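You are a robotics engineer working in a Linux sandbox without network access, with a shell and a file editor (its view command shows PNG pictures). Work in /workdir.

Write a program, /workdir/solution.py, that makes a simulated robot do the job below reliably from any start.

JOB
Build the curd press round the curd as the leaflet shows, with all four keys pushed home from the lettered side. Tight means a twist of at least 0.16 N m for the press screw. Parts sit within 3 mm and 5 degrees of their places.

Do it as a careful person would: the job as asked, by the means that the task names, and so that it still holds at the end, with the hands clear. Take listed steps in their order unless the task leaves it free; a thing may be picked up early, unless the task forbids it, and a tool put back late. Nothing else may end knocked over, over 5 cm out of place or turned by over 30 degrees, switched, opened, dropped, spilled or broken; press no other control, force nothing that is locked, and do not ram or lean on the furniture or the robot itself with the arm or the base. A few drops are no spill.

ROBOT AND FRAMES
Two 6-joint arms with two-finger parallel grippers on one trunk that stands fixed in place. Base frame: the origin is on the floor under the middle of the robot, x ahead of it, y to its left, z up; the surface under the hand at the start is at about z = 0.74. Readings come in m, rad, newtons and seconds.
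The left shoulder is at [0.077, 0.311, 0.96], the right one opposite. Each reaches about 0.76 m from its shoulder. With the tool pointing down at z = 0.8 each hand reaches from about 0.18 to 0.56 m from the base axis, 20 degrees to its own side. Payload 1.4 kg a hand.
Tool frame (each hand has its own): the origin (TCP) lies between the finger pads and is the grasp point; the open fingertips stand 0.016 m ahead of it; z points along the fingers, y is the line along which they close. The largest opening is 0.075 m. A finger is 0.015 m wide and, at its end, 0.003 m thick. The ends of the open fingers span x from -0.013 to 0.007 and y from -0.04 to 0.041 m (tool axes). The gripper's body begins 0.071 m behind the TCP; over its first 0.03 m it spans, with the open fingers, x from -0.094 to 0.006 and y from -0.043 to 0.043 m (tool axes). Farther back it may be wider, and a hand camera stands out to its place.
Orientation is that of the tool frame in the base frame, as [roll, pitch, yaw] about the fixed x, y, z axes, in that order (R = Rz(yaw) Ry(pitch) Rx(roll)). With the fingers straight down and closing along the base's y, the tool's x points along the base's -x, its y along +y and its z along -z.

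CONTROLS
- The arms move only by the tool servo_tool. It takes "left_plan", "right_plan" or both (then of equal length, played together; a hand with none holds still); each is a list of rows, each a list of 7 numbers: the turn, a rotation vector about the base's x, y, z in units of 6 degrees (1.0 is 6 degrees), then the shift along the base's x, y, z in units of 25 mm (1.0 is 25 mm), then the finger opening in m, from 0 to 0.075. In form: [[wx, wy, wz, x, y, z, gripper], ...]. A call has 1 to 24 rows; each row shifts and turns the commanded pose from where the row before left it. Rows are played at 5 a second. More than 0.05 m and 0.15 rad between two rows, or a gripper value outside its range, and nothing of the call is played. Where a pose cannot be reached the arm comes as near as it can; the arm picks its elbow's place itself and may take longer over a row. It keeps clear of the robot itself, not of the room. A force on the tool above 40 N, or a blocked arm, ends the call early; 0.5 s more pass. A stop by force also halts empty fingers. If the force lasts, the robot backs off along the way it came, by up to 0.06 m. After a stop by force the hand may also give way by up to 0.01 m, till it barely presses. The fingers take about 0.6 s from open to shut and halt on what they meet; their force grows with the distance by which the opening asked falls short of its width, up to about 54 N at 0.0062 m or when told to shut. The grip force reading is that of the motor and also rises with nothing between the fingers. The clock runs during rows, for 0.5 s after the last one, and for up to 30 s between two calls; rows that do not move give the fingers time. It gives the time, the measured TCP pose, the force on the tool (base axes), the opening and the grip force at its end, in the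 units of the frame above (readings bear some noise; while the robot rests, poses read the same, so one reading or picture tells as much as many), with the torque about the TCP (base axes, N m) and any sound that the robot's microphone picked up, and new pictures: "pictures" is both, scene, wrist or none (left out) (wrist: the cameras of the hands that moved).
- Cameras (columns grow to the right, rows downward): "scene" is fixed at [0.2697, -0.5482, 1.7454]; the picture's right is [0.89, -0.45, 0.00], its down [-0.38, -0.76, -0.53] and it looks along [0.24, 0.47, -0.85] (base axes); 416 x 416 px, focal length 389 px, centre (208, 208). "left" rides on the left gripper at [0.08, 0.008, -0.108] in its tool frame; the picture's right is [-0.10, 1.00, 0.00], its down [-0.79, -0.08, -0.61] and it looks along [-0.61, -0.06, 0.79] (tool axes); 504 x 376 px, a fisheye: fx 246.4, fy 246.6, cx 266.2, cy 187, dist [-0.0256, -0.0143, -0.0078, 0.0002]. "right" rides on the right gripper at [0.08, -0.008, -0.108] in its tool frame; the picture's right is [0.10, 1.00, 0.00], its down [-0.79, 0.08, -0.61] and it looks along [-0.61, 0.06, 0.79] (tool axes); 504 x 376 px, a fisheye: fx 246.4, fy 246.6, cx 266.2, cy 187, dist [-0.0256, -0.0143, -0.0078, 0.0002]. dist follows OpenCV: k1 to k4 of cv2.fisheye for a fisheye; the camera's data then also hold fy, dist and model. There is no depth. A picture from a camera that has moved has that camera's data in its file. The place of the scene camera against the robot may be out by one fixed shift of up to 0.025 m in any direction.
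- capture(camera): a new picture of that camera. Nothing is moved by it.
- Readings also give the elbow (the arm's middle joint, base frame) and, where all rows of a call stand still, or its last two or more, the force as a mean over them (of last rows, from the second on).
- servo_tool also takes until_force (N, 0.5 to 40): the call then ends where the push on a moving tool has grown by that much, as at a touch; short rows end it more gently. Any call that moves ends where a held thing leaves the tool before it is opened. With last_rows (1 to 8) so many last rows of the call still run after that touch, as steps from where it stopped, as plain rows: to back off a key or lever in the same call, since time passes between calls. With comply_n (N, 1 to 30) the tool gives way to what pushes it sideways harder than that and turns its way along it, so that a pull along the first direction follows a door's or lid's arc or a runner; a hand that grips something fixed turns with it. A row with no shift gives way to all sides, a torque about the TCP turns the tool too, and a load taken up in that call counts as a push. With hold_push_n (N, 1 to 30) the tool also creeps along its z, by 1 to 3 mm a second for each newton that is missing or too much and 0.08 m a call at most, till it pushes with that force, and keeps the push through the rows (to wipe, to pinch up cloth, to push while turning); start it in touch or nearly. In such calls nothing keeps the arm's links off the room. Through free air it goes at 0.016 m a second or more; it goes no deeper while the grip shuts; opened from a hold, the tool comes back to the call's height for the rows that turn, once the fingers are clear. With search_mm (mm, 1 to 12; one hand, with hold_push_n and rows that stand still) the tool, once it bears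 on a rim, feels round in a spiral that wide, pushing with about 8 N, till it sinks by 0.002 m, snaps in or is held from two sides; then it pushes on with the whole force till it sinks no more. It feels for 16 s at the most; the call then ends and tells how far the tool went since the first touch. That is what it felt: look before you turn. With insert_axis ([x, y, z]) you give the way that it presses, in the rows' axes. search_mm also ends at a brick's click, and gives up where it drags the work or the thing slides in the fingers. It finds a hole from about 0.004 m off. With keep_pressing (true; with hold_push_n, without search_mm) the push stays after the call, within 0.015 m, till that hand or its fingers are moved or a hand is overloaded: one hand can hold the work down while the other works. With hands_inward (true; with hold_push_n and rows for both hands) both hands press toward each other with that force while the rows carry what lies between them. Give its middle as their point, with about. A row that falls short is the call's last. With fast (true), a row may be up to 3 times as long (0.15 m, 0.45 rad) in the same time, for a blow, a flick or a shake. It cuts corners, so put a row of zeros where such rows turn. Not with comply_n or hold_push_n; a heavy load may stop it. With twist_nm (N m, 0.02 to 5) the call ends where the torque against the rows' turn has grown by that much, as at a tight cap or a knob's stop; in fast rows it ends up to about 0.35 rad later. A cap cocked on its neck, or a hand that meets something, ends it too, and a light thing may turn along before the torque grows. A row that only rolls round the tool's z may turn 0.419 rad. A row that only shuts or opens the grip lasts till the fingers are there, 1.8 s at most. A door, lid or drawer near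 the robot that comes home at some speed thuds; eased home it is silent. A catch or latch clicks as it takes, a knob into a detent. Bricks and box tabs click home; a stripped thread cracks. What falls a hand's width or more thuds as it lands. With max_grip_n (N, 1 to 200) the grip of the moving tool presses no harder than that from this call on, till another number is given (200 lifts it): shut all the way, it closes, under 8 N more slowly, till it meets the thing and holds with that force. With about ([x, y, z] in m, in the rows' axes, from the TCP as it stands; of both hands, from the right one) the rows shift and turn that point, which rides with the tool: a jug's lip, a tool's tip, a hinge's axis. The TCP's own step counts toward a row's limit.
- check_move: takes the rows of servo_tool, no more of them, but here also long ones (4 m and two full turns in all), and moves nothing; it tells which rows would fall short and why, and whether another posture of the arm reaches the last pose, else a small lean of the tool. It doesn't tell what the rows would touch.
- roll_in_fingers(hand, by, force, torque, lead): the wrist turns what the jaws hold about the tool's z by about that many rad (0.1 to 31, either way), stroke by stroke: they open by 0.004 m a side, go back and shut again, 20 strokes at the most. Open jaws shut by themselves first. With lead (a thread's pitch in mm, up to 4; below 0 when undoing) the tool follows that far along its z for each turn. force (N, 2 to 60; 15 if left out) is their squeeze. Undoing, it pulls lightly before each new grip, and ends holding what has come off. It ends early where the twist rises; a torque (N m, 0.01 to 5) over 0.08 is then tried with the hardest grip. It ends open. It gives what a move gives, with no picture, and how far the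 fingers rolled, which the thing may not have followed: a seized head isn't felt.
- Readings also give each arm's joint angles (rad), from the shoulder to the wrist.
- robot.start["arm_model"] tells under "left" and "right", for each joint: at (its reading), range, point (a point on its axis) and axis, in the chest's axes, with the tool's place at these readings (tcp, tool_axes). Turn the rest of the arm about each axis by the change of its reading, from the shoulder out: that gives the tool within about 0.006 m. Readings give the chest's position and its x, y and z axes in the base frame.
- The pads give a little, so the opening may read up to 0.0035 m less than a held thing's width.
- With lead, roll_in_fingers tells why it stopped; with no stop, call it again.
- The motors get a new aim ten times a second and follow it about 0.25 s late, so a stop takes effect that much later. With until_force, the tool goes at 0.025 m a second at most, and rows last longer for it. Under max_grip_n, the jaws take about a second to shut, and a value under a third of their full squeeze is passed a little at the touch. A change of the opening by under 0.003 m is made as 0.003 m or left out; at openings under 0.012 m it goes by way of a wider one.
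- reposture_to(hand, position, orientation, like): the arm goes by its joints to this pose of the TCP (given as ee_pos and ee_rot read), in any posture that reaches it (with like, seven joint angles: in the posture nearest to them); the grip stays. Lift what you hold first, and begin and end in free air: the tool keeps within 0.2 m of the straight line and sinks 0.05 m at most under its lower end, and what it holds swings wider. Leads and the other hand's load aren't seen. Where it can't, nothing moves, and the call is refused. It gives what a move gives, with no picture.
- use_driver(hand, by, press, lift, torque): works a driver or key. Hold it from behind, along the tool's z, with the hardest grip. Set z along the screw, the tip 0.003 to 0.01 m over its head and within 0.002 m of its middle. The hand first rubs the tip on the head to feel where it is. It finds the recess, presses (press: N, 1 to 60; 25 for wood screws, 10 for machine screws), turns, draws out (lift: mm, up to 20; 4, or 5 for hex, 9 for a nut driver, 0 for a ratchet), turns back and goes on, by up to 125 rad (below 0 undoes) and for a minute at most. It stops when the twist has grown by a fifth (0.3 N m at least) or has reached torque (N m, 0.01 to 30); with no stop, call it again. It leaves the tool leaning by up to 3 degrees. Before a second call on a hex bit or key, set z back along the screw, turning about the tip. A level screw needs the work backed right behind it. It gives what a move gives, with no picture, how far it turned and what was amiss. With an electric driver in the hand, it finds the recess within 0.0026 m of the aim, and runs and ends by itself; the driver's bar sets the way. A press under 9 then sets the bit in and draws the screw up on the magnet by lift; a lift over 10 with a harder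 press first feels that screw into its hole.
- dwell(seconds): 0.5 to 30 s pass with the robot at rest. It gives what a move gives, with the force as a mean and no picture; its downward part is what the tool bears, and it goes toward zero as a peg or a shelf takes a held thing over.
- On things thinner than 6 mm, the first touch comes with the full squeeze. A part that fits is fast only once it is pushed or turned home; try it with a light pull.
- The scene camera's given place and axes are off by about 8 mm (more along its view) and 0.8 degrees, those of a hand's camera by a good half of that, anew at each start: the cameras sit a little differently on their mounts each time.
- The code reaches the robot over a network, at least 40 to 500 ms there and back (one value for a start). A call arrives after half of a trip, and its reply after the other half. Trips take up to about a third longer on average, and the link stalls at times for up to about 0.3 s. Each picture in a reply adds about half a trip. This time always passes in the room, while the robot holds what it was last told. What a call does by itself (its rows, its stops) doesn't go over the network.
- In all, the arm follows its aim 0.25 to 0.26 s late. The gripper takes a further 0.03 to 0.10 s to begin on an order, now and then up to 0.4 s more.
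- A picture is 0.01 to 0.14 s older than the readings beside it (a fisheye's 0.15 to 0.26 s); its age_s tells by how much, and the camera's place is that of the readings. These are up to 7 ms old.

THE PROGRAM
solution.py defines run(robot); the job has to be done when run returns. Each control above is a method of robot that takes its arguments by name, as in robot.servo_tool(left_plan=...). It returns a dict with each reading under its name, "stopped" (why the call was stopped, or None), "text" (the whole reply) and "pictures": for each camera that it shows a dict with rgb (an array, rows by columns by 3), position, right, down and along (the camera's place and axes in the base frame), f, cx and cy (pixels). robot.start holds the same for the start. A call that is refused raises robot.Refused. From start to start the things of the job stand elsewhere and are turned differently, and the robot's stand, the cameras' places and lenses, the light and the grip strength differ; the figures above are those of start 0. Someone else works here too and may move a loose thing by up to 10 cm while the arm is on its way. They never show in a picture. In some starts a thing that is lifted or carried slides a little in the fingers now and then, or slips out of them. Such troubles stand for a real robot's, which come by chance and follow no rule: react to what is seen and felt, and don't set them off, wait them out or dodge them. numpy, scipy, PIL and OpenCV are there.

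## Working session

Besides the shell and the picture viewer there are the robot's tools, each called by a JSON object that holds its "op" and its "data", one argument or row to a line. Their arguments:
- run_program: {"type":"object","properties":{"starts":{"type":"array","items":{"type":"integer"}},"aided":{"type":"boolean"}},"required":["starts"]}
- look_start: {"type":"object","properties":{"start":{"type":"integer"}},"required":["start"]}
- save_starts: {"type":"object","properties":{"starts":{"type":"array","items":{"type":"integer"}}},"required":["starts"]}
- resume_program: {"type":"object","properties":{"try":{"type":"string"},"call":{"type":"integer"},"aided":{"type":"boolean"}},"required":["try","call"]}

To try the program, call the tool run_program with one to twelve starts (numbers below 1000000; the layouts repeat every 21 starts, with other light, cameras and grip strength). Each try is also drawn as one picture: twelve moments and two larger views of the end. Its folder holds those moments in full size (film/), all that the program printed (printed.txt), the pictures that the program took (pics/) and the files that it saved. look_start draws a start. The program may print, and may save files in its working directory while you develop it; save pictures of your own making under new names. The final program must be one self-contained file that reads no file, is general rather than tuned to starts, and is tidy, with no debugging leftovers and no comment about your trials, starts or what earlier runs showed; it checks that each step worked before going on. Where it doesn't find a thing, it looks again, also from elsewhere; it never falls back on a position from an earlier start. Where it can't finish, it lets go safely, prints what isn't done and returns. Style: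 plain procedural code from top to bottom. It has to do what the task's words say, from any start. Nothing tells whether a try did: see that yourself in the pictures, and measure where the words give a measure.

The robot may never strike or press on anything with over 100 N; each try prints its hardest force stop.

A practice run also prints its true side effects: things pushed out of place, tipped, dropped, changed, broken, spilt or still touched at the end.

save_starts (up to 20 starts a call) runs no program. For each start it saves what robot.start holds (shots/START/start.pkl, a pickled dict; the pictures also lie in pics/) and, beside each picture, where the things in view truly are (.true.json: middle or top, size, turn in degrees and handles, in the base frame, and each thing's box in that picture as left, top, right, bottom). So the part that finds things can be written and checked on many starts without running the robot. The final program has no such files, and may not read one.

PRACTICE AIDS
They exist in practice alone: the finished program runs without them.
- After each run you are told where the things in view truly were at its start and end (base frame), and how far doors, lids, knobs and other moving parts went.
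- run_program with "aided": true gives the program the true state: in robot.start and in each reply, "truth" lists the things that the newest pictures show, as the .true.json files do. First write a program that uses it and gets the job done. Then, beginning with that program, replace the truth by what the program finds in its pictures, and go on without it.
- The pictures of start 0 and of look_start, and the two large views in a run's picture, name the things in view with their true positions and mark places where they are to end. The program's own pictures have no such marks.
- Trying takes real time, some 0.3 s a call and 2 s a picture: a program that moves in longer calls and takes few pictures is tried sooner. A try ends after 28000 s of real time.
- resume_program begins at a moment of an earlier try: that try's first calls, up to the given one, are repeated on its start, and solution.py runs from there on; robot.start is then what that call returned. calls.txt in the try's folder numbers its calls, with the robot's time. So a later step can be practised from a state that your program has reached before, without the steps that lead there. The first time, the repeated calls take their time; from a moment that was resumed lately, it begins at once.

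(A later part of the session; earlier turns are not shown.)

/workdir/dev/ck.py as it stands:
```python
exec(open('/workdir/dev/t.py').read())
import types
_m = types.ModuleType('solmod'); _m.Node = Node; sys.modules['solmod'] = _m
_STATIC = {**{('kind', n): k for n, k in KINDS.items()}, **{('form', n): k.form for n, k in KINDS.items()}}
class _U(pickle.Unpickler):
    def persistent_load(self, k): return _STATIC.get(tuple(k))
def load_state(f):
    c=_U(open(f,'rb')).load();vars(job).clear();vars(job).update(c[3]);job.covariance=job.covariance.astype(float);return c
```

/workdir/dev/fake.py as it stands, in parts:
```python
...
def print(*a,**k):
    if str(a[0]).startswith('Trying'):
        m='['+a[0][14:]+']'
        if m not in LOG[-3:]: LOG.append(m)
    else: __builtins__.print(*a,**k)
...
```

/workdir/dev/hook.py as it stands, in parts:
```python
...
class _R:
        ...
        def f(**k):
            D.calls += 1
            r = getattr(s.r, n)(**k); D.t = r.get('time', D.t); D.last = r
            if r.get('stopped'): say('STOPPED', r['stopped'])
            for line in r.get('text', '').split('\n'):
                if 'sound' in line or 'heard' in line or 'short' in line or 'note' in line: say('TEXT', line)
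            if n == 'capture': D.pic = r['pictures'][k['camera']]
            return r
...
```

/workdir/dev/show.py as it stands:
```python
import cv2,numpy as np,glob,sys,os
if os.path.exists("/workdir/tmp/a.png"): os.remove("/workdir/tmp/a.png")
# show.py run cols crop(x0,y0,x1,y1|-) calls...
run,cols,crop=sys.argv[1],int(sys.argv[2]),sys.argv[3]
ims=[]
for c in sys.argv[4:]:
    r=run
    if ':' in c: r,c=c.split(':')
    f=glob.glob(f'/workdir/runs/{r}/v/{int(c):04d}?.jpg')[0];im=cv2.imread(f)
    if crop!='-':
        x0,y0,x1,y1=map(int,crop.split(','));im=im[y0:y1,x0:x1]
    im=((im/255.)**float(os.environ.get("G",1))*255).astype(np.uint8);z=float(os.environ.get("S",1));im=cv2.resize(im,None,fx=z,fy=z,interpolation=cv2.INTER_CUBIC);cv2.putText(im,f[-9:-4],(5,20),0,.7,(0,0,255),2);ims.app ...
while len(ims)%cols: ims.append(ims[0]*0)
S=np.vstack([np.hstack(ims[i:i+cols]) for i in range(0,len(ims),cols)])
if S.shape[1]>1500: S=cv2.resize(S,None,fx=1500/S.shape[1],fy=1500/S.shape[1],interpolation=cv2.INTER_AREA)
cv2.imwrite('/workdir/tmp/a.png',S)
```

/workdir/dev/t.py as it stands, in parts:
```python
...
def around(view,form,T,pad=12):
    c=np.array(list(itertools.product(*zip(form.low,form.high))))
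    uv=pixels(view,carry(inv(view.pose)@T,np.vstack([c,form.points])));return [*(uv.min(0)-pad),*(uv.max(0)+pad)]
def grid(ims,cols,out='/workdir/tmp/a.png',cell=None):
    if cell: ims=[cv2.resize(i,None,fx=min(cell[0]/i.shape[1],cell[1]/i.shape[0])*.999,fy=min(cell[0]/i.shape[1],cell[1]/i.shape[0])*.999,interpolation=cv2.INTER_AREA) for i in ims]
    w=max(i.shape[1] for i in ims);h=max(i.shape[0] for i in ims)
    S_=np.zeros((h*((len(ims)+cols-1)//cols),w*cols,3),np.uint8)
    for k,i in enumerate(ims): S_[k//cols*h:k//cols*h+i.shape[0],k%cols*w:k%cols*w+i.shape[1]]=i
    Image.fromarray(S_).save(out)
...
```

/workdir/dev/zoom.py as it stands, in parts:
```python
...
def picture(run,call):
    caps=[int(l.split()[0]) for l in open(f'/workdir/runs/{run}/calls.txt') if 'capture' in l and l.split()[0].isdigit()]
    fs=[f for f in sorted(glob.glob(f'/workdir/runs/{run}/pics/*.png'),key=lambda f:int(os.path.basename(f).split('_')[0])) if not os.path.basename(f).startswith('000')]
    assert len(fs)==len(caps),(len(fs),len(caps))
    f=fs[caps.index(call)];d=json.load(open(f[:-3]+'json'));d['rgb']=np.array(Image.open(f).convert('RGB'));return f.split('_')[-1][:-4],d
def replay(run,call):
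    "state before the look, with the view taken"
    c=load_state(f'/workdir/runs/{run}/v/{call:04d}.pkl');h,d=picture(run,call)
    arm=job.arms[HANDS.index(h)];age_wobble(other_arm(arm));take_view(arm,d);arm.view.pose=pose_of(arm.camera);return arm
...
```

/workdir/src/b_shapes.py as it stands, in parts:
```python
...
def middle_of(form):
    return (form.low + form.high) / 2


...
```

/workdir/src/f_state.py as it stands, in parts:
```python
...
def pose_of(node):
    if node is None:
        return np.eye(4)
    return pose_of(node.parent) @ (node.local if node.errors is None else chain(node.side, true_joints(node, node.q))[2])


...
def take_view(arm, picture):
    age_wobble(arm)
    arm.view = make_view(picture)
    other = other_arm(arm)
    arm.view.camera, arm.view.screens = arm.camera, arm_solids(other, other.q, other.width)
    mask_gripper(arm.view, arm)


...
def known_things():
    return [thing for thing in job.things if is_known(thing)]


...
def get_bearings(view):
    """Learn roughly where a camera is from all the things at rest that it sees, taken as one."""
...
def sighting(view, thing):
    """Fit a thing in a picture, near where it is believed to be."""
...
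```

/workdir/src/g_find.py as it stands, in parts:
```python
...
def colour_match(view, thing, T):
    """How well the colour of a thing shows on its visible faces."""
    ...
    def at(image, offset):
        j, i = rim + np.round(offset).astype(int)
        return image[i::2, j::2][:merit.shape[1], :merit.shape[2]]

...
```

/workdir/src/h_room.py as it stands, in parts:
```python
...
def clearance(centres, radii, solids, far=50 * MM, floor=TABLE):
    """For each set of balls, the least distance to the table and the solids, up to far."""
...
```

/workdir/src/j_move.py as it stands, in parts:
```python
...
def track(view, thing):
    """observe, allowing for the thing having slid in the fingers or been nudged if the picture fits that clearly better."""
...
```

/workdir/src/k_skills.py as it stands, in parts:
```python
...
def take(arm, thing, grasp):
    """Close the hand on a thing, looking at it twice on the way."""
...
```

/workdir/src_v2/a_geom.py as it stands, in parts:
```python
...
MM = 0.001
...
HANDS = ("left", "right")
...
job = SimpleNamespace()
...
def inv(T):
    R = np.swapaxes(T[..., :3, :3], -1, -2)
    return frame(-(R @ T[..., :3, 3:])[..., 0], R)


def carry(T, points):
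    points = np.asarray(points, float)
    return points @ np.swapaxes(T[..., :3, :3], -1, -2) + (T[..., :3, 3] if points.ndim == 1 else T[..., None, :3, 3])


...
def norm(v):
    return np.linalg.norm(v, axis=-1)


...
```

```bash
cd /workdir && cat > dev/at.sh <<'E'
#!/bin/bash
# at.sh run from to [pattern]
awk -v a=$2 -v b=$3 '$1>=a && $1<=b' /workdir/runs/$1/log.txt | grep -E "${4:-.}" | grep -vE "CHECK|in hand" | sed -E 's/^ *([0-9]+) +[0-9.]+ +/\1 /; s/  +/ /g; s/\[ /[/g; s/ \]/]/g' | cut -c1-${W:-175}
E
chmod +x dev/at.sh; dev/at.sh 017_start3 314 330; echo; dev/at.sh 017_start7 288 300; echo; dev/at.sh 017_start11 63 72
```

```text
314 look r uprigh 0.69/656/1 d1.2,0.3 T d[5. 11. 0.] tilt 90 yaw 90.0
315 move r at [489. -337. 786.] len 27 err [-0.1 -0.6 1.6] w 35.0
316 look r uprigh 0.76/690/2 d0.7,0.4 T d[5. 11. -0.] tilt 90 yaw 90.0
317 move r at [489. -326. 771.] len 19 err [-1.1 -0.2 -0.6] w 35.0
318 fingers r 0.0 -> 25.3 F 58.2 moved [0.4 0.5 0.2]
319 STOPPED stopped in row 5 (right hand): the held thing left the tool; the commanded pose is now the measured one
319 move r at [489. -325. 797.] len 25 err [-0.1 0.4 0.8] w 0.0
319 PRINT Trying again: the upright slipped out of the fingers
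320 move l at [292. 450. 996.] len 476 err [1.9 0.2 -3.9] w 27.4
321 move r at [420. -149. 1001.] len 277 err [0.1 0.8 0.6] w 74.9
322 look r right 0.94/165/5 d2.3,0.3 | base 0.83/753/1 d0.5,0.1 T d[6. 9. -0.] tilt 90 yaw 155.0
322 find upright False 0.36 False
323 move r at [479. -350. 980.] len 211 err [-0.7 0.4 0.4] w 74.9
324 look r right 0.91/236/4 d1.6,0.3 | base 0.87/277/0 d0.4,0.0 T d[6. 9. -0.] tilt 90 yaw 155.0
324 find upright True 0.64 [497. -296. 763.]
324 plan upright right -0.38 direct pt [0. 0. 115.] lean 39 skew 0 seat [517. -25. 753.]
325 move r at [489. -355. 807.] len 174 err [1. 0.2 1.4] w 34.8
326 look r uprigh 0.69/621/2 d1.2,0.5 T d[4. 11. 0.] tilt 90 yaw 155.0
327 move r at [489. -338. 785.] len 26 err [-0.5 -0.1 0.3] w 34.8
328 look r uprigh 0.76/688/0 d0.5,0.1 T d[4. 11. 0.] tilt 90 yaw 155.0
329 move r at [491. -328. 772.] len 19 err [-0.8 -0.4 0.6] w 34.8
330 fingers r 0.0 -> 25.3 F 58.1 moved [0.4 0.3 -0.2]

288 move l at [408. 258. 784.] len 18 err [0.5 -0.3 1.6] w 40.9
289 fingers l 0.0 -> 31.0 F 57.5 moved [-0.7 -0.2 -0.9]
290 move l at [407. 258. 806.] len 25 err [-1.1 0.2 -1.7] w 31.0
291 look l follow 0.64/782/0 d0.7,0.5 T d[2. 4. 0.] tilt 0 yaw 164.0
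291 plan follower left -0.0 direct pt [-0.03 0.03 23.04] lean 1 skew 0 seat [422. -1. 833.]
292 move r at [291. -450. 1000.] len 380 err [1.2 -0.4 -0.2] w 74.9
293 STOPPED stopped in row 5 (left hand): the held thing left the tool; the commanded pose is now the measured one
293 move l at [411. 241. 837.] len 276 err [-12. 242.3 -62.6] w 0.0
293 PRINT Trying again: the follower slipped out of the fingers
294 move l at [419. 149. 999.] len 187 err [-1.2 -0.9 -1.1] w 74.6
295 look l base 0.77/712/3 d0.7,0.1 T d[-1. 14. -1.] tilt 0 yaw 156.0
295 find follower False 0.34 False
296 move l at [359. 330. 991.] len 190 err [-1. 0.4 1.3] w 74.6
297 look l base 0.83/547/1 d0.2,0.1 T d[-1. 14. -1.] tilt 0 yaw 156.0
297 find follower False 0.42 False
298 move l at [478. 350. 979.] len 123 err [-1.7 -0.4 -1.3] w 74.6
299 look l base 0.85/213/3 d0.9,0.2 T d[-1. 14. -1.] tilt 0 yaw 156.0
299 find follower True 0.4 [409. 251. 766.]
299 plan follower left -0.0 direct pt [0. 0. 22.] lean 0 skew 0 seat [422. -0. 833.]
300 move l at [410. 252. 828.] len 193 err [1.4 0.7 1.1] w 40.6

63 move l at [336. 401. 794.] len 25 err [-0.4 -1.7 0.1] w 63.1
64 look l curd 0.55/376/4 d0.8,0.3 T d[6. -10. 2.] tilt 10 yaw 107.0
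65 move l at [338. 402. 776.] len 17 err [-1.1 -1.1 -0.8] w 63.1
66 fingers l 0.0 -> 53.2 F 5.2 moved [0.7 1.3 0.8]
67 STOPPED stopped in row 3 (left hand): the held thing left the tool; the commanded pose is now the measured one
67 move l at [337. 405. 794.] len 25 err [-1.3 1.5 -7.1] w 46.5
67 PRINT Trying again: the curd slipped out of the fingers
68 move l at [363. 331. 993.] len 211 err [2.7 1. 3.] w 74.6
69 look l right 0.59/184/2 d2.2,0.2 | base 0.84/1000/2 d0.7,0.1 T d[11. -8. -0.] tilt 9 yaw 107.0
69 find curd True 0.61 [340. 404. 769.]
69 plan curd left -0.0 direct pt [0. 0. 20.] lean 2 skew 0 seat [423. -7. 793.]
70 move l at [340. 407. 822.] len 187 err [-1.3 0.6 -1.5] w 61.6
71 look l curd 0.80/356/2 d0.3,0.5 T d[9. -8. -1.] tilt 9 yaw 107.0
72 move l at [341. 406. 798.] len 26 err [0.3 -0.5 1.4] w 61.6
```

```bash
cd /workdir && G=.7 S=1 python3 dev/show.py 017_start6 2 250,100,800,520 194 196 198 212
```

```text
(no output)
```

View /workdir/tmp/a.png

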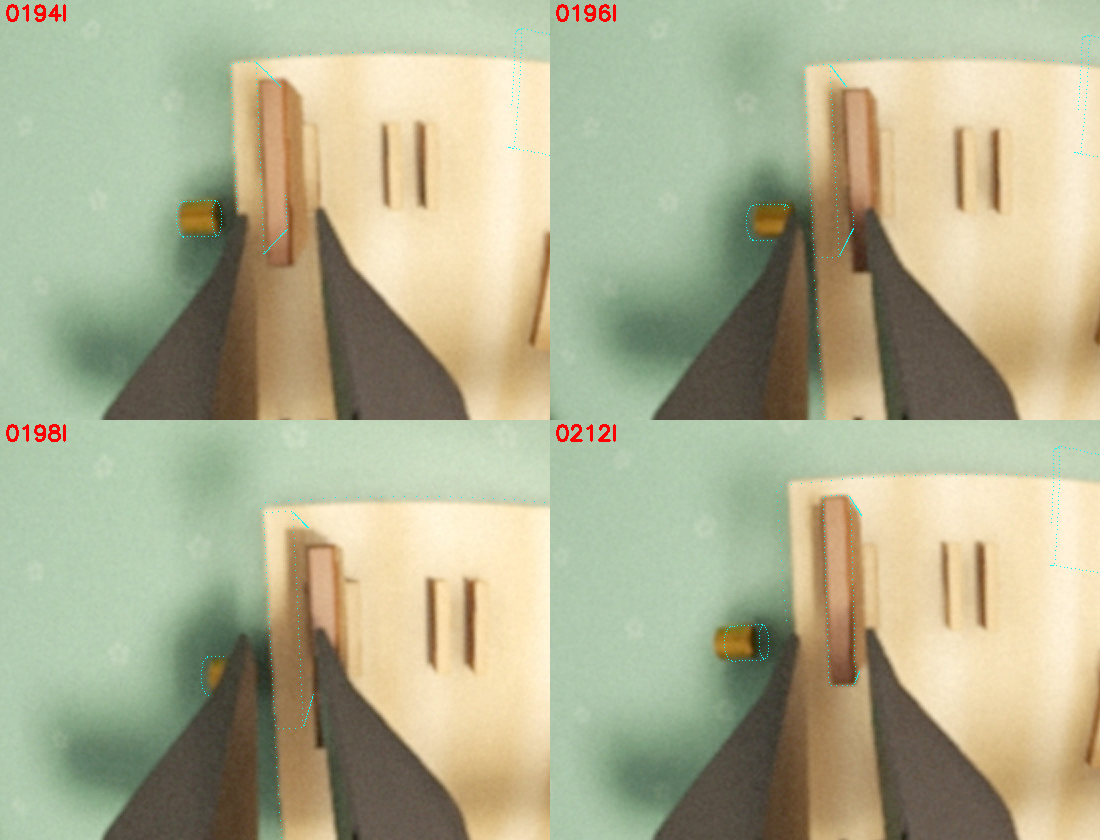

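```bash
cd /workdir && cat dev/rep.py dev/t.py dev/sub.py dev/mk.sh; ls runs/017_start6/pics | head -4
```

```text
# replay held-part episodes of runs with the current src; compare with logged truth
import sys
_argv=sys.argv; sys.argv=sys.argv[:1]
exec(open('/workdir/dev/zoom.py').read())
sys.argv=_argv
import re,copy
def episodes(run):
    L=open(f'/workdir/runs/{run}/log.txt').read().split('\n');name=None;eps=[];cur=None
    for l in L:
        w=l.split()
        if len(w)<3: continue
        if w[2]=='=====': name=' '.join(w[4:]);cur=None
        if w[2]=='CHECKPOINT' and w[3]=='put': cur=[];eps.append((name,cur))
        if w[2] in('plan','fits') or w[2]=='PRINT': cur=None
        if w[2]=='look' and cur is not None:
            m=re.search(r'T \[([^\]]*)\] est \[([^\]]*)\] tilt (\S+) yaw (\S+)',l)
            cur.append((int(w[0]),m and (np.array(m[1].split(),float),np.array(m[2].split(),float),float(m[3]),float(m[4]))))
    return [(n,c) for n,c in eps if n!='base' and len(c)>1]
def state(run,call): return _U(open(f'/workdir/runs/{run}/v/{call:04d}.pkl','rb')).load()[3]
def play(run,name,calls,verbose=False):
    load_state(f'/workdir/runs/{run}/v/{calls[0][0]:04d}.pkl')
    arm=[a for a in job.arms if a.held is not None][0];thing=arm.held;k=job.things.index(thing);out=[];last=None
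    pairs=[]
    for c,t in calls:
        if pairs and len(pairs[-1])==1 and pairs[-1][0][0]==c-1: pairs[-1].append((c,t))
        else: pairs.append([(c,t)])
    for n,pair in enumerate(pairs):
        S=state(run,pair[0][0]);th=S['things'][k]
        if n and thing.parent is arm:
            if th.parent not in S['arms']:
                on=job.things[S['things'].index(th.parent)] if th.parent is not None else None
                if on is None: break
                arm.held=None;attach(thing,on,inv(pose_of(on))@pose_of(thing),spread(1.2,[1,1,2]))
            else:
                loosen(thing,slide_of(thing,[0.03,0.4,0.03],[0.3,0.02,0.3]))
                if pair[0][0]-last>3: loosen(thing,slide_of(thing,[0.3,1.5,0.3],[0.7,0.1,0.7]));loosen(job.base,spread([0,0,.1],[.3,.3,0]))
        for a,b in zip(job.arms,S['arms']): a.q,a.width=b.q,b.width
        for c,t in (pair[::-1] if WATCHER_FIRST else pair):
            h,d=picture(run,c);a=job.arms[HANDS.index(h)];age_wobble(other_arm(a));take_view(a,d);get_bearings(a.view)
            seen=[o for o in [job.base,*job.built,thing] if not(o is thing and o.name=='curd' and arm.held) and track(a.view,o)]
            last=max(last or 0,c)
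        c,t=pair[-1]
        if t:
            T=inv(pose_of(job.base))@pose_of(thing);e=carry(T,middle_of(thing.form))/MM-t[0];tilt=np.arccos(min(1,abs(T[2,2])))/DEG
            out.append(np.r_[e,tilt-t[2],t[1]-t[0],arm.held is None])
            if verbose: print(run,c,name,'new',e.round(1),'tilt',round(tilt,1),t[2],'old',(t[1]-t[0]).round(1),thing in seen)
    return out
WATCHER_FIRST=int(os.environ.get('WF',0))
exec(os.environ.get('X',''))
if __name__=='__main__':
    names=sys.argv[2].split(',') if len(sys.argv)>2 else None;res={}
    for run in sorted(os.path.basename(p) for p in glob.glob(f'/workdir/runs/{sys.argv[1]}*')):
        for name,calls in episodes(run):
            if names and name not in names: continue
            res.setdefault(name,[]).extend(play(run,name,calls[:int(os.environ.get('N',14))],len(sys.argv)>3))
    for n,r in res.items():
        r=np.array(r)
        if len(r): print(f'{n:11s} n {len(r):3d} mean {r[:,:3].mean(0).round(1)} rms {np.sqrt((r[:,:3]**2).mean(0)).round(2)} max {np.abs(r[:,:3]).max(0).round(1)} tilt rms {np.sqrt((r[:,3]**2).mean()):.1f} max {np.abs(r[:,3]).max():.1f} | old rms {np.sqrt((r[:,4:7]**2).mean(0)).round(2)}')
import os;os.environ["OPENBLAS_NUM_THREADS"]="1"
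import glob,pickle,json,sys,os,time
from PIL import Image
for _f in sorted(glob.glob('/workdir/src/*.py')): exec(compile(open(_f).read(),_f,'exec'))
np.set_printoptions(precision=3,suppress=True,linewidth=200)
def pk(f): return pickle.load(open(f,'rb'))
def overlay(view,items,s=2,crop=None,others=True):
    im=cv2.resize(view.rgb,None,fx=s,fy=s,interpolation=cv2.INTER_CUBIC)
    cols=[(0,255,255),(255,0,255),(255,255,0),(0,255,0),(255,0,0),(80,80,255)]
    for k,(form,T) in enumerate(items):
        p,t,w=outline(view,form,T,[it for j,it in enumerate(items) if j!=k] if others else ())
        for u,v in (pixels(view,carry(inv(view.pose)@T,p))+.5)*s:
            if 0<=int(v)<im.shape[0] and 0<=int(u)<im.shape[1]:
                im[int(v):int(v)+(2 if s>3 else 1),int(u):int(u)+(2 if s>3 else 1)]=cols[k%6]
    if crop is not None: im=im[max(0,int(crop[1]*s)):int(crop[3]*s),max(0,int(crop[0]*s)):int(crop[2]*s)]
    return im
def around(view,form,T,pad=12):
    c=np.array(list(itertools.product(*zip(form.low,form.high))))
    uv=pixels(view,carry(inv(view.pose)@T,np.vstack([c,form.points])));return [*(uv.min(0)-pad),*(uv.max(0)+pad)]
def grid(ims,cols,out='/workdir/tmp/a.png',cell=None):
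    if cell: ims=[cv2.resize(i,None,fx=min(cell[0]/i.shape[1],cell[1]/i.shape[0])*.999,fy=min(cell[0]/i.shape[1],cell[1]/i.shape[0])*.999,interpolation=cv2.INTER_AREA) for i in ims]
    w=max(i.shape[1] for i in ims);h=max(i.shape[0] for i in ims)
    S_=np.zeros((h*((len(ims)+cols-1)//cols),w*cols,3),np.uint8)
    for k,i in enumerate(ims): S_[k//cols*h:k//cols*h+i.shape[0],k%cols*w:k%cols*w+i.shape[1]]=i
    Image.fromarray(S_).save(out)
def face(view,T,o,a,b,w,h,s=.2):
    U,V=np.meshgrid(np.arange(int(w/s))+.5,np.arange(int(h/s))+.5)
    P=(np.array(o)+U[...,None]*s*np.array(a)+V[...,None]*s*np.array(b))*MM
    return cv2.remap(view.rgb,pixels(view,carry(inv(view.pose)@T,P)).astype(np.float32),None,cv2.INTER_CUBIC)
def read_pose(r,h): return frame(r[h+'_ee_pos'],Rotation.from_euler('xyz',r[h+'_ee_rot']).as_matrix())
def measure(make,par,sig,obs,blurs=(1.5,1.2,1,.8,.7,.7),K=None):
    """obs: list of [view,T,others]; refines par (dict) and poses"""
    names=list(sig);par={k:x+.0137*(i+1) for i,(k,x) in enumerate(par.items())};p0=dict(par);K=firmness(3,10) if K is None else K
    for blur in blurs:
        F=make(**par);D=[]
        for n in names:
            G=make(**{**par,n:par[n]+.004})
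            if G.points.shape!=F.points.shape: G=make(**{**par,n:par[n]-.004});D.append(-(G.points-F.points)/.004)
            else: D.append((G.points-F.points)/.004)
        from scipy.spatial import cKDTree
        tree=cKDTree(F.points)
        H=np.diag([sig[n]**-2. for n in names]);g=-H@np.array([par[n]-p0[n] for n in names]);back=[]
        for o in obs:
            v,T,oth=o
            P,Tn,W=outline(v,F,T,oth);dd,I=tree.query(P);uv,nn,l=drawn(v,T,P,Tn)
            off,m=edge_peaks(v,uv,nn,int(np.ceil(2.5*blur)));sh=m*np.exp(-off**2/2/blur**2);sh/=sh.sum(1,keepdims=True)+.15
            w=W*np.minimum(l,4)/8/.25
            J=jacobian(v,T,P,nn);A=np.column_stack([(J[:,3:]*(d[I]@T[:3,:3].T)).sum(1) for d in D])
            ws=w*sh.sum(1);wr=w*(sh*off).sum(1)
            Hjj=K+J.T@(J*ws[:,None]);Hja=J.T@(A*ws[:,None]);gj=J.T@wr
            S1=np.linalg.solve(Hjj,Hja);s2=np.linalg.solve(Hjj,gj)
            H=H+A.T@(A*ws[:,None])-Hja.T@S1;g=g+A.T@wr-Hja.T@s2;back.append((S1,s2))
        d=np.linalg.solve(H,g)
        for n,x in zip(names,d): par[n]+=x
        for o,(S1,s2) in zip(obs,back): o[1]=nudged(o[1],s2-S1@d)
    sd=np.sqrt(np.diag(np.linalg.inv(H)))
    print({n:(round(float(par[n]),2),round(float(x),2)) for n,x in zip(names,sd)})
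    return par
if os.path.exists('/workdir/tmp/a.png'): os.remove('/workdir/tmp/a.png')
def sub(p,*pairs):
    p='/workdir/'+p;s=open(p).read()
    for a,b in pairs:
        assert s.count(a)==1,(p,a,s.count(a))
        s=s.replace(a,b)
    open(p,'w').write(s)
def span(p,a,b=None):
    s=open('/workdir/'+p).read();return s[s.index(a):s.index(b) if b else None]
#!/bin/bash
# dev/mk.sh [final]
cd /workdir
if [ "$1" = final ]; then cat src/*.py > solution.py; else cat src/*.py dev/hook.py $1 > solution.py; fi
python3 -m py_compile solution.py && wc -l solution.py
000_left.json
000_left.png
000_right.json
000_right.png
```

```bash
cd /workdir && cat > dev/takes.py <<'E'
# replay the looks of take() with current src
import sys
_argv=sys.argv; sys.argv=sys.argv[:1]
exec(open('/workdir/dev/zoom.py').read())
sys.argv=_argv
def take_looks(run):
    name=None;on=False;out=[]
    for l in open(f'/workdir/runs/{run}/log.txt'):
        w=l.split()
        if len(w)<3: continue
        if w[2]=='=====': name=' '.join(w[4:])
        if w[2]=='plan': on=True
        if w[2] in('fingers','PRINT','CHECKPOINT'): on=False
        if w[2]=='look' and on: out.append((name,int(w[0]),l))
    return out
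exec(os.environ.get('X',''))
res={}
for run in sorted(os.path.basename(p) for p in glob.glob(f'/workdir/runs/{sys.argv[1]}*')):
    for name,c,l in take_looks(run):
        if len(sys.argv)>2 and name not in sys.argv[2].split(','): continue
        load_state(f'/workdir/runs/{run}/v/{c:04d}.pkl');h,d=picture(run,c);a=job.arms[HANDS.index(h)]
        ts=[t for t in known_things() if t.name==name and t not in job.built]
        t=min(ts,key=lambda t:clearance(carry(pose_of(a),[[0,0,.04]])[None],0,[(t.form,pose_of(t))],far=1,floor=0)[0])
        take_view(a,d);get_bearings(a.view);T=inv(pose_of(a.camera))@pose_of(t)
        ok=track(a.view,t);a.view.pose=pose_of(a.camera);f=sighting(a.view,t);cm=colour_match(a.view,t,pose_of(t))
        dd=norm(carry(T,middle_of(t.form))-carry(inv(pose_of(a.camera))@pose_of(t),middle_of(t.form)))/MM
        res.setdefault(name,[]).append((cm,f.score,ok,dd,run[9:],c))
for n,r in res.items():
    r.sort();print(n,len(r),'med',np.median([x[0] for x in r]).round(2),np.median([x[1] for x in r]).round(2),' '.join(f'{x[4]}:{x[5]}{"" if x[2] else "!"} c{x[0]:.2f} s{x[1]:.2f} d{x[3]:.0f};' for i,x in enumerate(r) if i<3 or not x[2] or x[1]<.55 or x[3]>6))
E
python3 dev/takes.py 017
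```

```text
base 16 med 0.66 0.8 5:18 c0.49 s0.81 d0; 0:19 c0.49 s0.76 d0; 0:17 c0.54 s0.77 d0;
plate 16 med 0.67 0.78 0:37 c0.31 s0.66 d0; 0:35 c0.39 s0.74 d0; 5:35 c0.47 s0.83 d0;
curd 21 med 0.58 0.77 6:63 c0.25 s0.78 d0; 3:89 c0.37 s0.83 d0; 5:61 c0.45 s0.73 d1; 4:63! c0.75 s0.73 d0;
side board 24 med 0.77 0.77 5:87 c0.55 s0.77 d1; 5:85 c0.56 s0.75 d0; 11:99 c0.67 s0.81 d0;
end board 34 med 0.56 0.75 6:207! c0.10 s0.11 d0; 6:212 c0.40 s0.66 d1; 6:214 c0.40 s0.74 d1; 7:247 c0.42 s0.75 d8; 6:194 c0.49 s0.72 d12;
follower 17 med 0.76 0.64 6:250! c0.38 s0.25 d0; 6:243! c0.51 s0.08 d0; 3:241 c0.54 s0.63 d0; 3:232! c0.78 s0.34 d0;
pad 14 med 0.49 0.77 3:268 c0.21 s0.88 d1; 3:266 c0.30 s0.84 d1; 6:289 c0.32 s0.76 d1; 6:287 c0.33 s0.78 d10; 4:244 c0.94 s0.88 d12;
upright 14 med 0.73 0.71 4:302 c0.61 s0.68 d0; 3:356 c0.61 s0.72 d0; 4:300 c0.67 s0.71 d0;
long key 16 med 0.79 0.86 7:420 c0.63 s0.74 d0; 4:374 c0.68 s0.86 d1; 7:479 c0.69 s0.77 d0;
beam 6 med 0.75 0.79 3:468 c0.64 s0.80 d1; 4:426 c0.66 s0.88 d2; 3:470 c0.74 s0.78 d0;
short key 14 med 0.66 0.84 7:581 c0.46 s0.82 d1; 7:583 c0.47 s0.85 d1; 7:617 c0.51 s0.82 d1;
screw 3 med 0.91 0.66 7:654! c0.60 s0.18 d0; 4:530 c0.91 s0.66 d2; 4:532 c0.98 s0.67 d2;
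```

```bash
cd /workdir && cat dev/zoom.py | head -40; grep -A12 "===== 9 " runs/017_start4/log.txt | grep look | cut -c1-40; ls runs/004_start0 | head -20; ls tmp | head -40
```

```text
# helpers to replay a look of a run offline
exec(open('/workdir/dev/ck.py').read())
def picture(run,call):
    caps=[int(l.split()[0]) for l in open(f'/workdir/runs/{run}/calls.txt') if 'capture' in l and l.split()[0].isdigit()]
    fs=[f for f in sorted(glob.glob(f'/workdir/runs/{run}/pics/*.png'),key=lambda f:int(os.path.basename(f).split('_')[0])) if not os.path.basename(f).startswith('000')]
    assert len(fs)==len(caps),(len(fs),len(caps))
    f=fs[caps.index(call)];d=json.load(open(f[:-3]+'json'));d['rgb']=np.array(Image.open(f).convert('RGB'));return f.split('_')[-1][:-4],d
def replay(run,call):
    "state before the look, with the view taken"
    c=load_state(f'/workdir/runs/{run}/v/{call:04d}.pkl');h,d=picture(run,call)
    arm=job.arms[HANDS.index(h)];age_wobble(other_arm(arm));take_view(arm,d);arm.view.pose=pose_of(arm.camera);return arm
def dots(view,items,thing,s=6,pad=14,gamma=.7):
    im=(cv2.resize(view.rgb,None,fx=s,fy=s,interpolation=cv2.INTER_CUBIC)/255.)**gamma*255;im=im.astype(np.uint8)
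    for T,col in items:
        p,_,_=outline(view,thing.form,T,in_the_way(thing,view))
        for u,v in (pixels(view,carry(inv(view.pose)@T,p))+.5)*s: cv2.circle(im,(int(u),int(v)),1,col,-1)
    b=np.maximum(np.array(around(view,thing.form,items[0][0],pad))*s,0).astype(int)
    return im[b[1]:b[3],b[0]:b[2]]
def current(name):
    held=[a.held for a in job.arms if a.held is not None]
    if held: return held[0]
    return ([t for t in job.memo[name] if t not in job.built]+job.memo[name][-1:])[0]
if __name__=='__main__' and len(sys.argv)>2 and sys.argv[1][0]=='0':
    ims=[]
    for c in sys.argv[4:]:
        run=sys.argv[1]
        if ':' in c: run,c=c.split(':')
        arm=replay(run,int(c));v=arm.view;t=current(sys.argv[2]);get_bearings(v)
        for o in [job.base]+job.built: track(v,o)
        v.pose=pose_of(v.camera);T=pose_of(t);rel=inv(v.pose)@T;track(v,t);v.pose=pose_of(v.camera)
        im=dots(v,[(v.pose@rel,(0,255,255)),(pose_of(t),(255,0,255))],t).copy();cv2.putText(im,c,(5,25),0,.9,(255,0,0),2);ims.append(im)
    n=int(sys.argv[3]);grid(ims,n,cell=(1500//n,500))
 244  497.0 look l pad 0.70/66/54 d12.0,
 246  499.6 look l pad 0.85/78/1 d0.8,0.
 250  504.7 look l pad 0.88/43/0 d0.9,0.
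calls.txt
film
film.png
pics
printed.txt
snap001_right.pkl
snap002_right.pkl
snap003_right.pkl
snap004_right.pkl
snap005_right.pkl
snap006_right.pkl
snap007_right.pkl
snap008_right.pkl
snap009_right.pkl
snap010_right.pkl
snap011_right.pkl
snap012_right.pkl
snap013_right.pkl
snap014_right.pkl
snap015_left.pkl
b.png
c.png
colours.pkl
det0.png
det1.png
det10.png
det11.png
det12.png
det13.png
det14.png
det15.png
det16.png
det17.png
det18.png
det19.png
det2.png
det3.png
det4.png
det5.png
det6.png
det7.png
det8.png
det9.png
flex0.pkl
flex7.pkl
flex8.pkl
layout0.pkl
layout1.pkl
layout10.pkl
layout11.pkl
layout12.pkl
layout13.pkl
layout14.pkl
layout15.pkl
layout16.pkl
layout17.pkl
layout18.pkl
layout19.pkl
layout2.pkl
layout3.pkl
```

```bash
cd /workdir && cat > tmp/q.py <<'E'
import sys;sys.argv=sys.argv[:1]
exec(open('/workdir/dev/zoom.py').read())
ims=[]
for run,c in (('017_start4',246),('017_start4',250),('017_start3',268),('017_start3',272),('017_start6',293),('017_start6',312),('017_start6',313),('017_start6',289)):
    try: arm=replay(run,c)
    except Exception as e: print(run,c,e);continue
    v=arm.view;t=[t for t in job.things if t.name=='pad'][0]
    b=np.array(around(v,t.form,pose_of(t),10)).astype(int);im=v.rgb[max(0,b[1]):b[3],max(0,b[0]):b[2]]
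    im=cv2.resize(((im/255.)**.7*255).astype(np.uint8),None,fx=6,fy=6,interpolation=cv2.INTER_CUBIC);cv2.putText(im,f'{run[9:]}:{c}',(5,25),0,.8,(255,0,0),2);ims.append(im)
grid(ims,4,cell=(300,300))
E
python3 tmp/q.py
```

```text
(no output)
```

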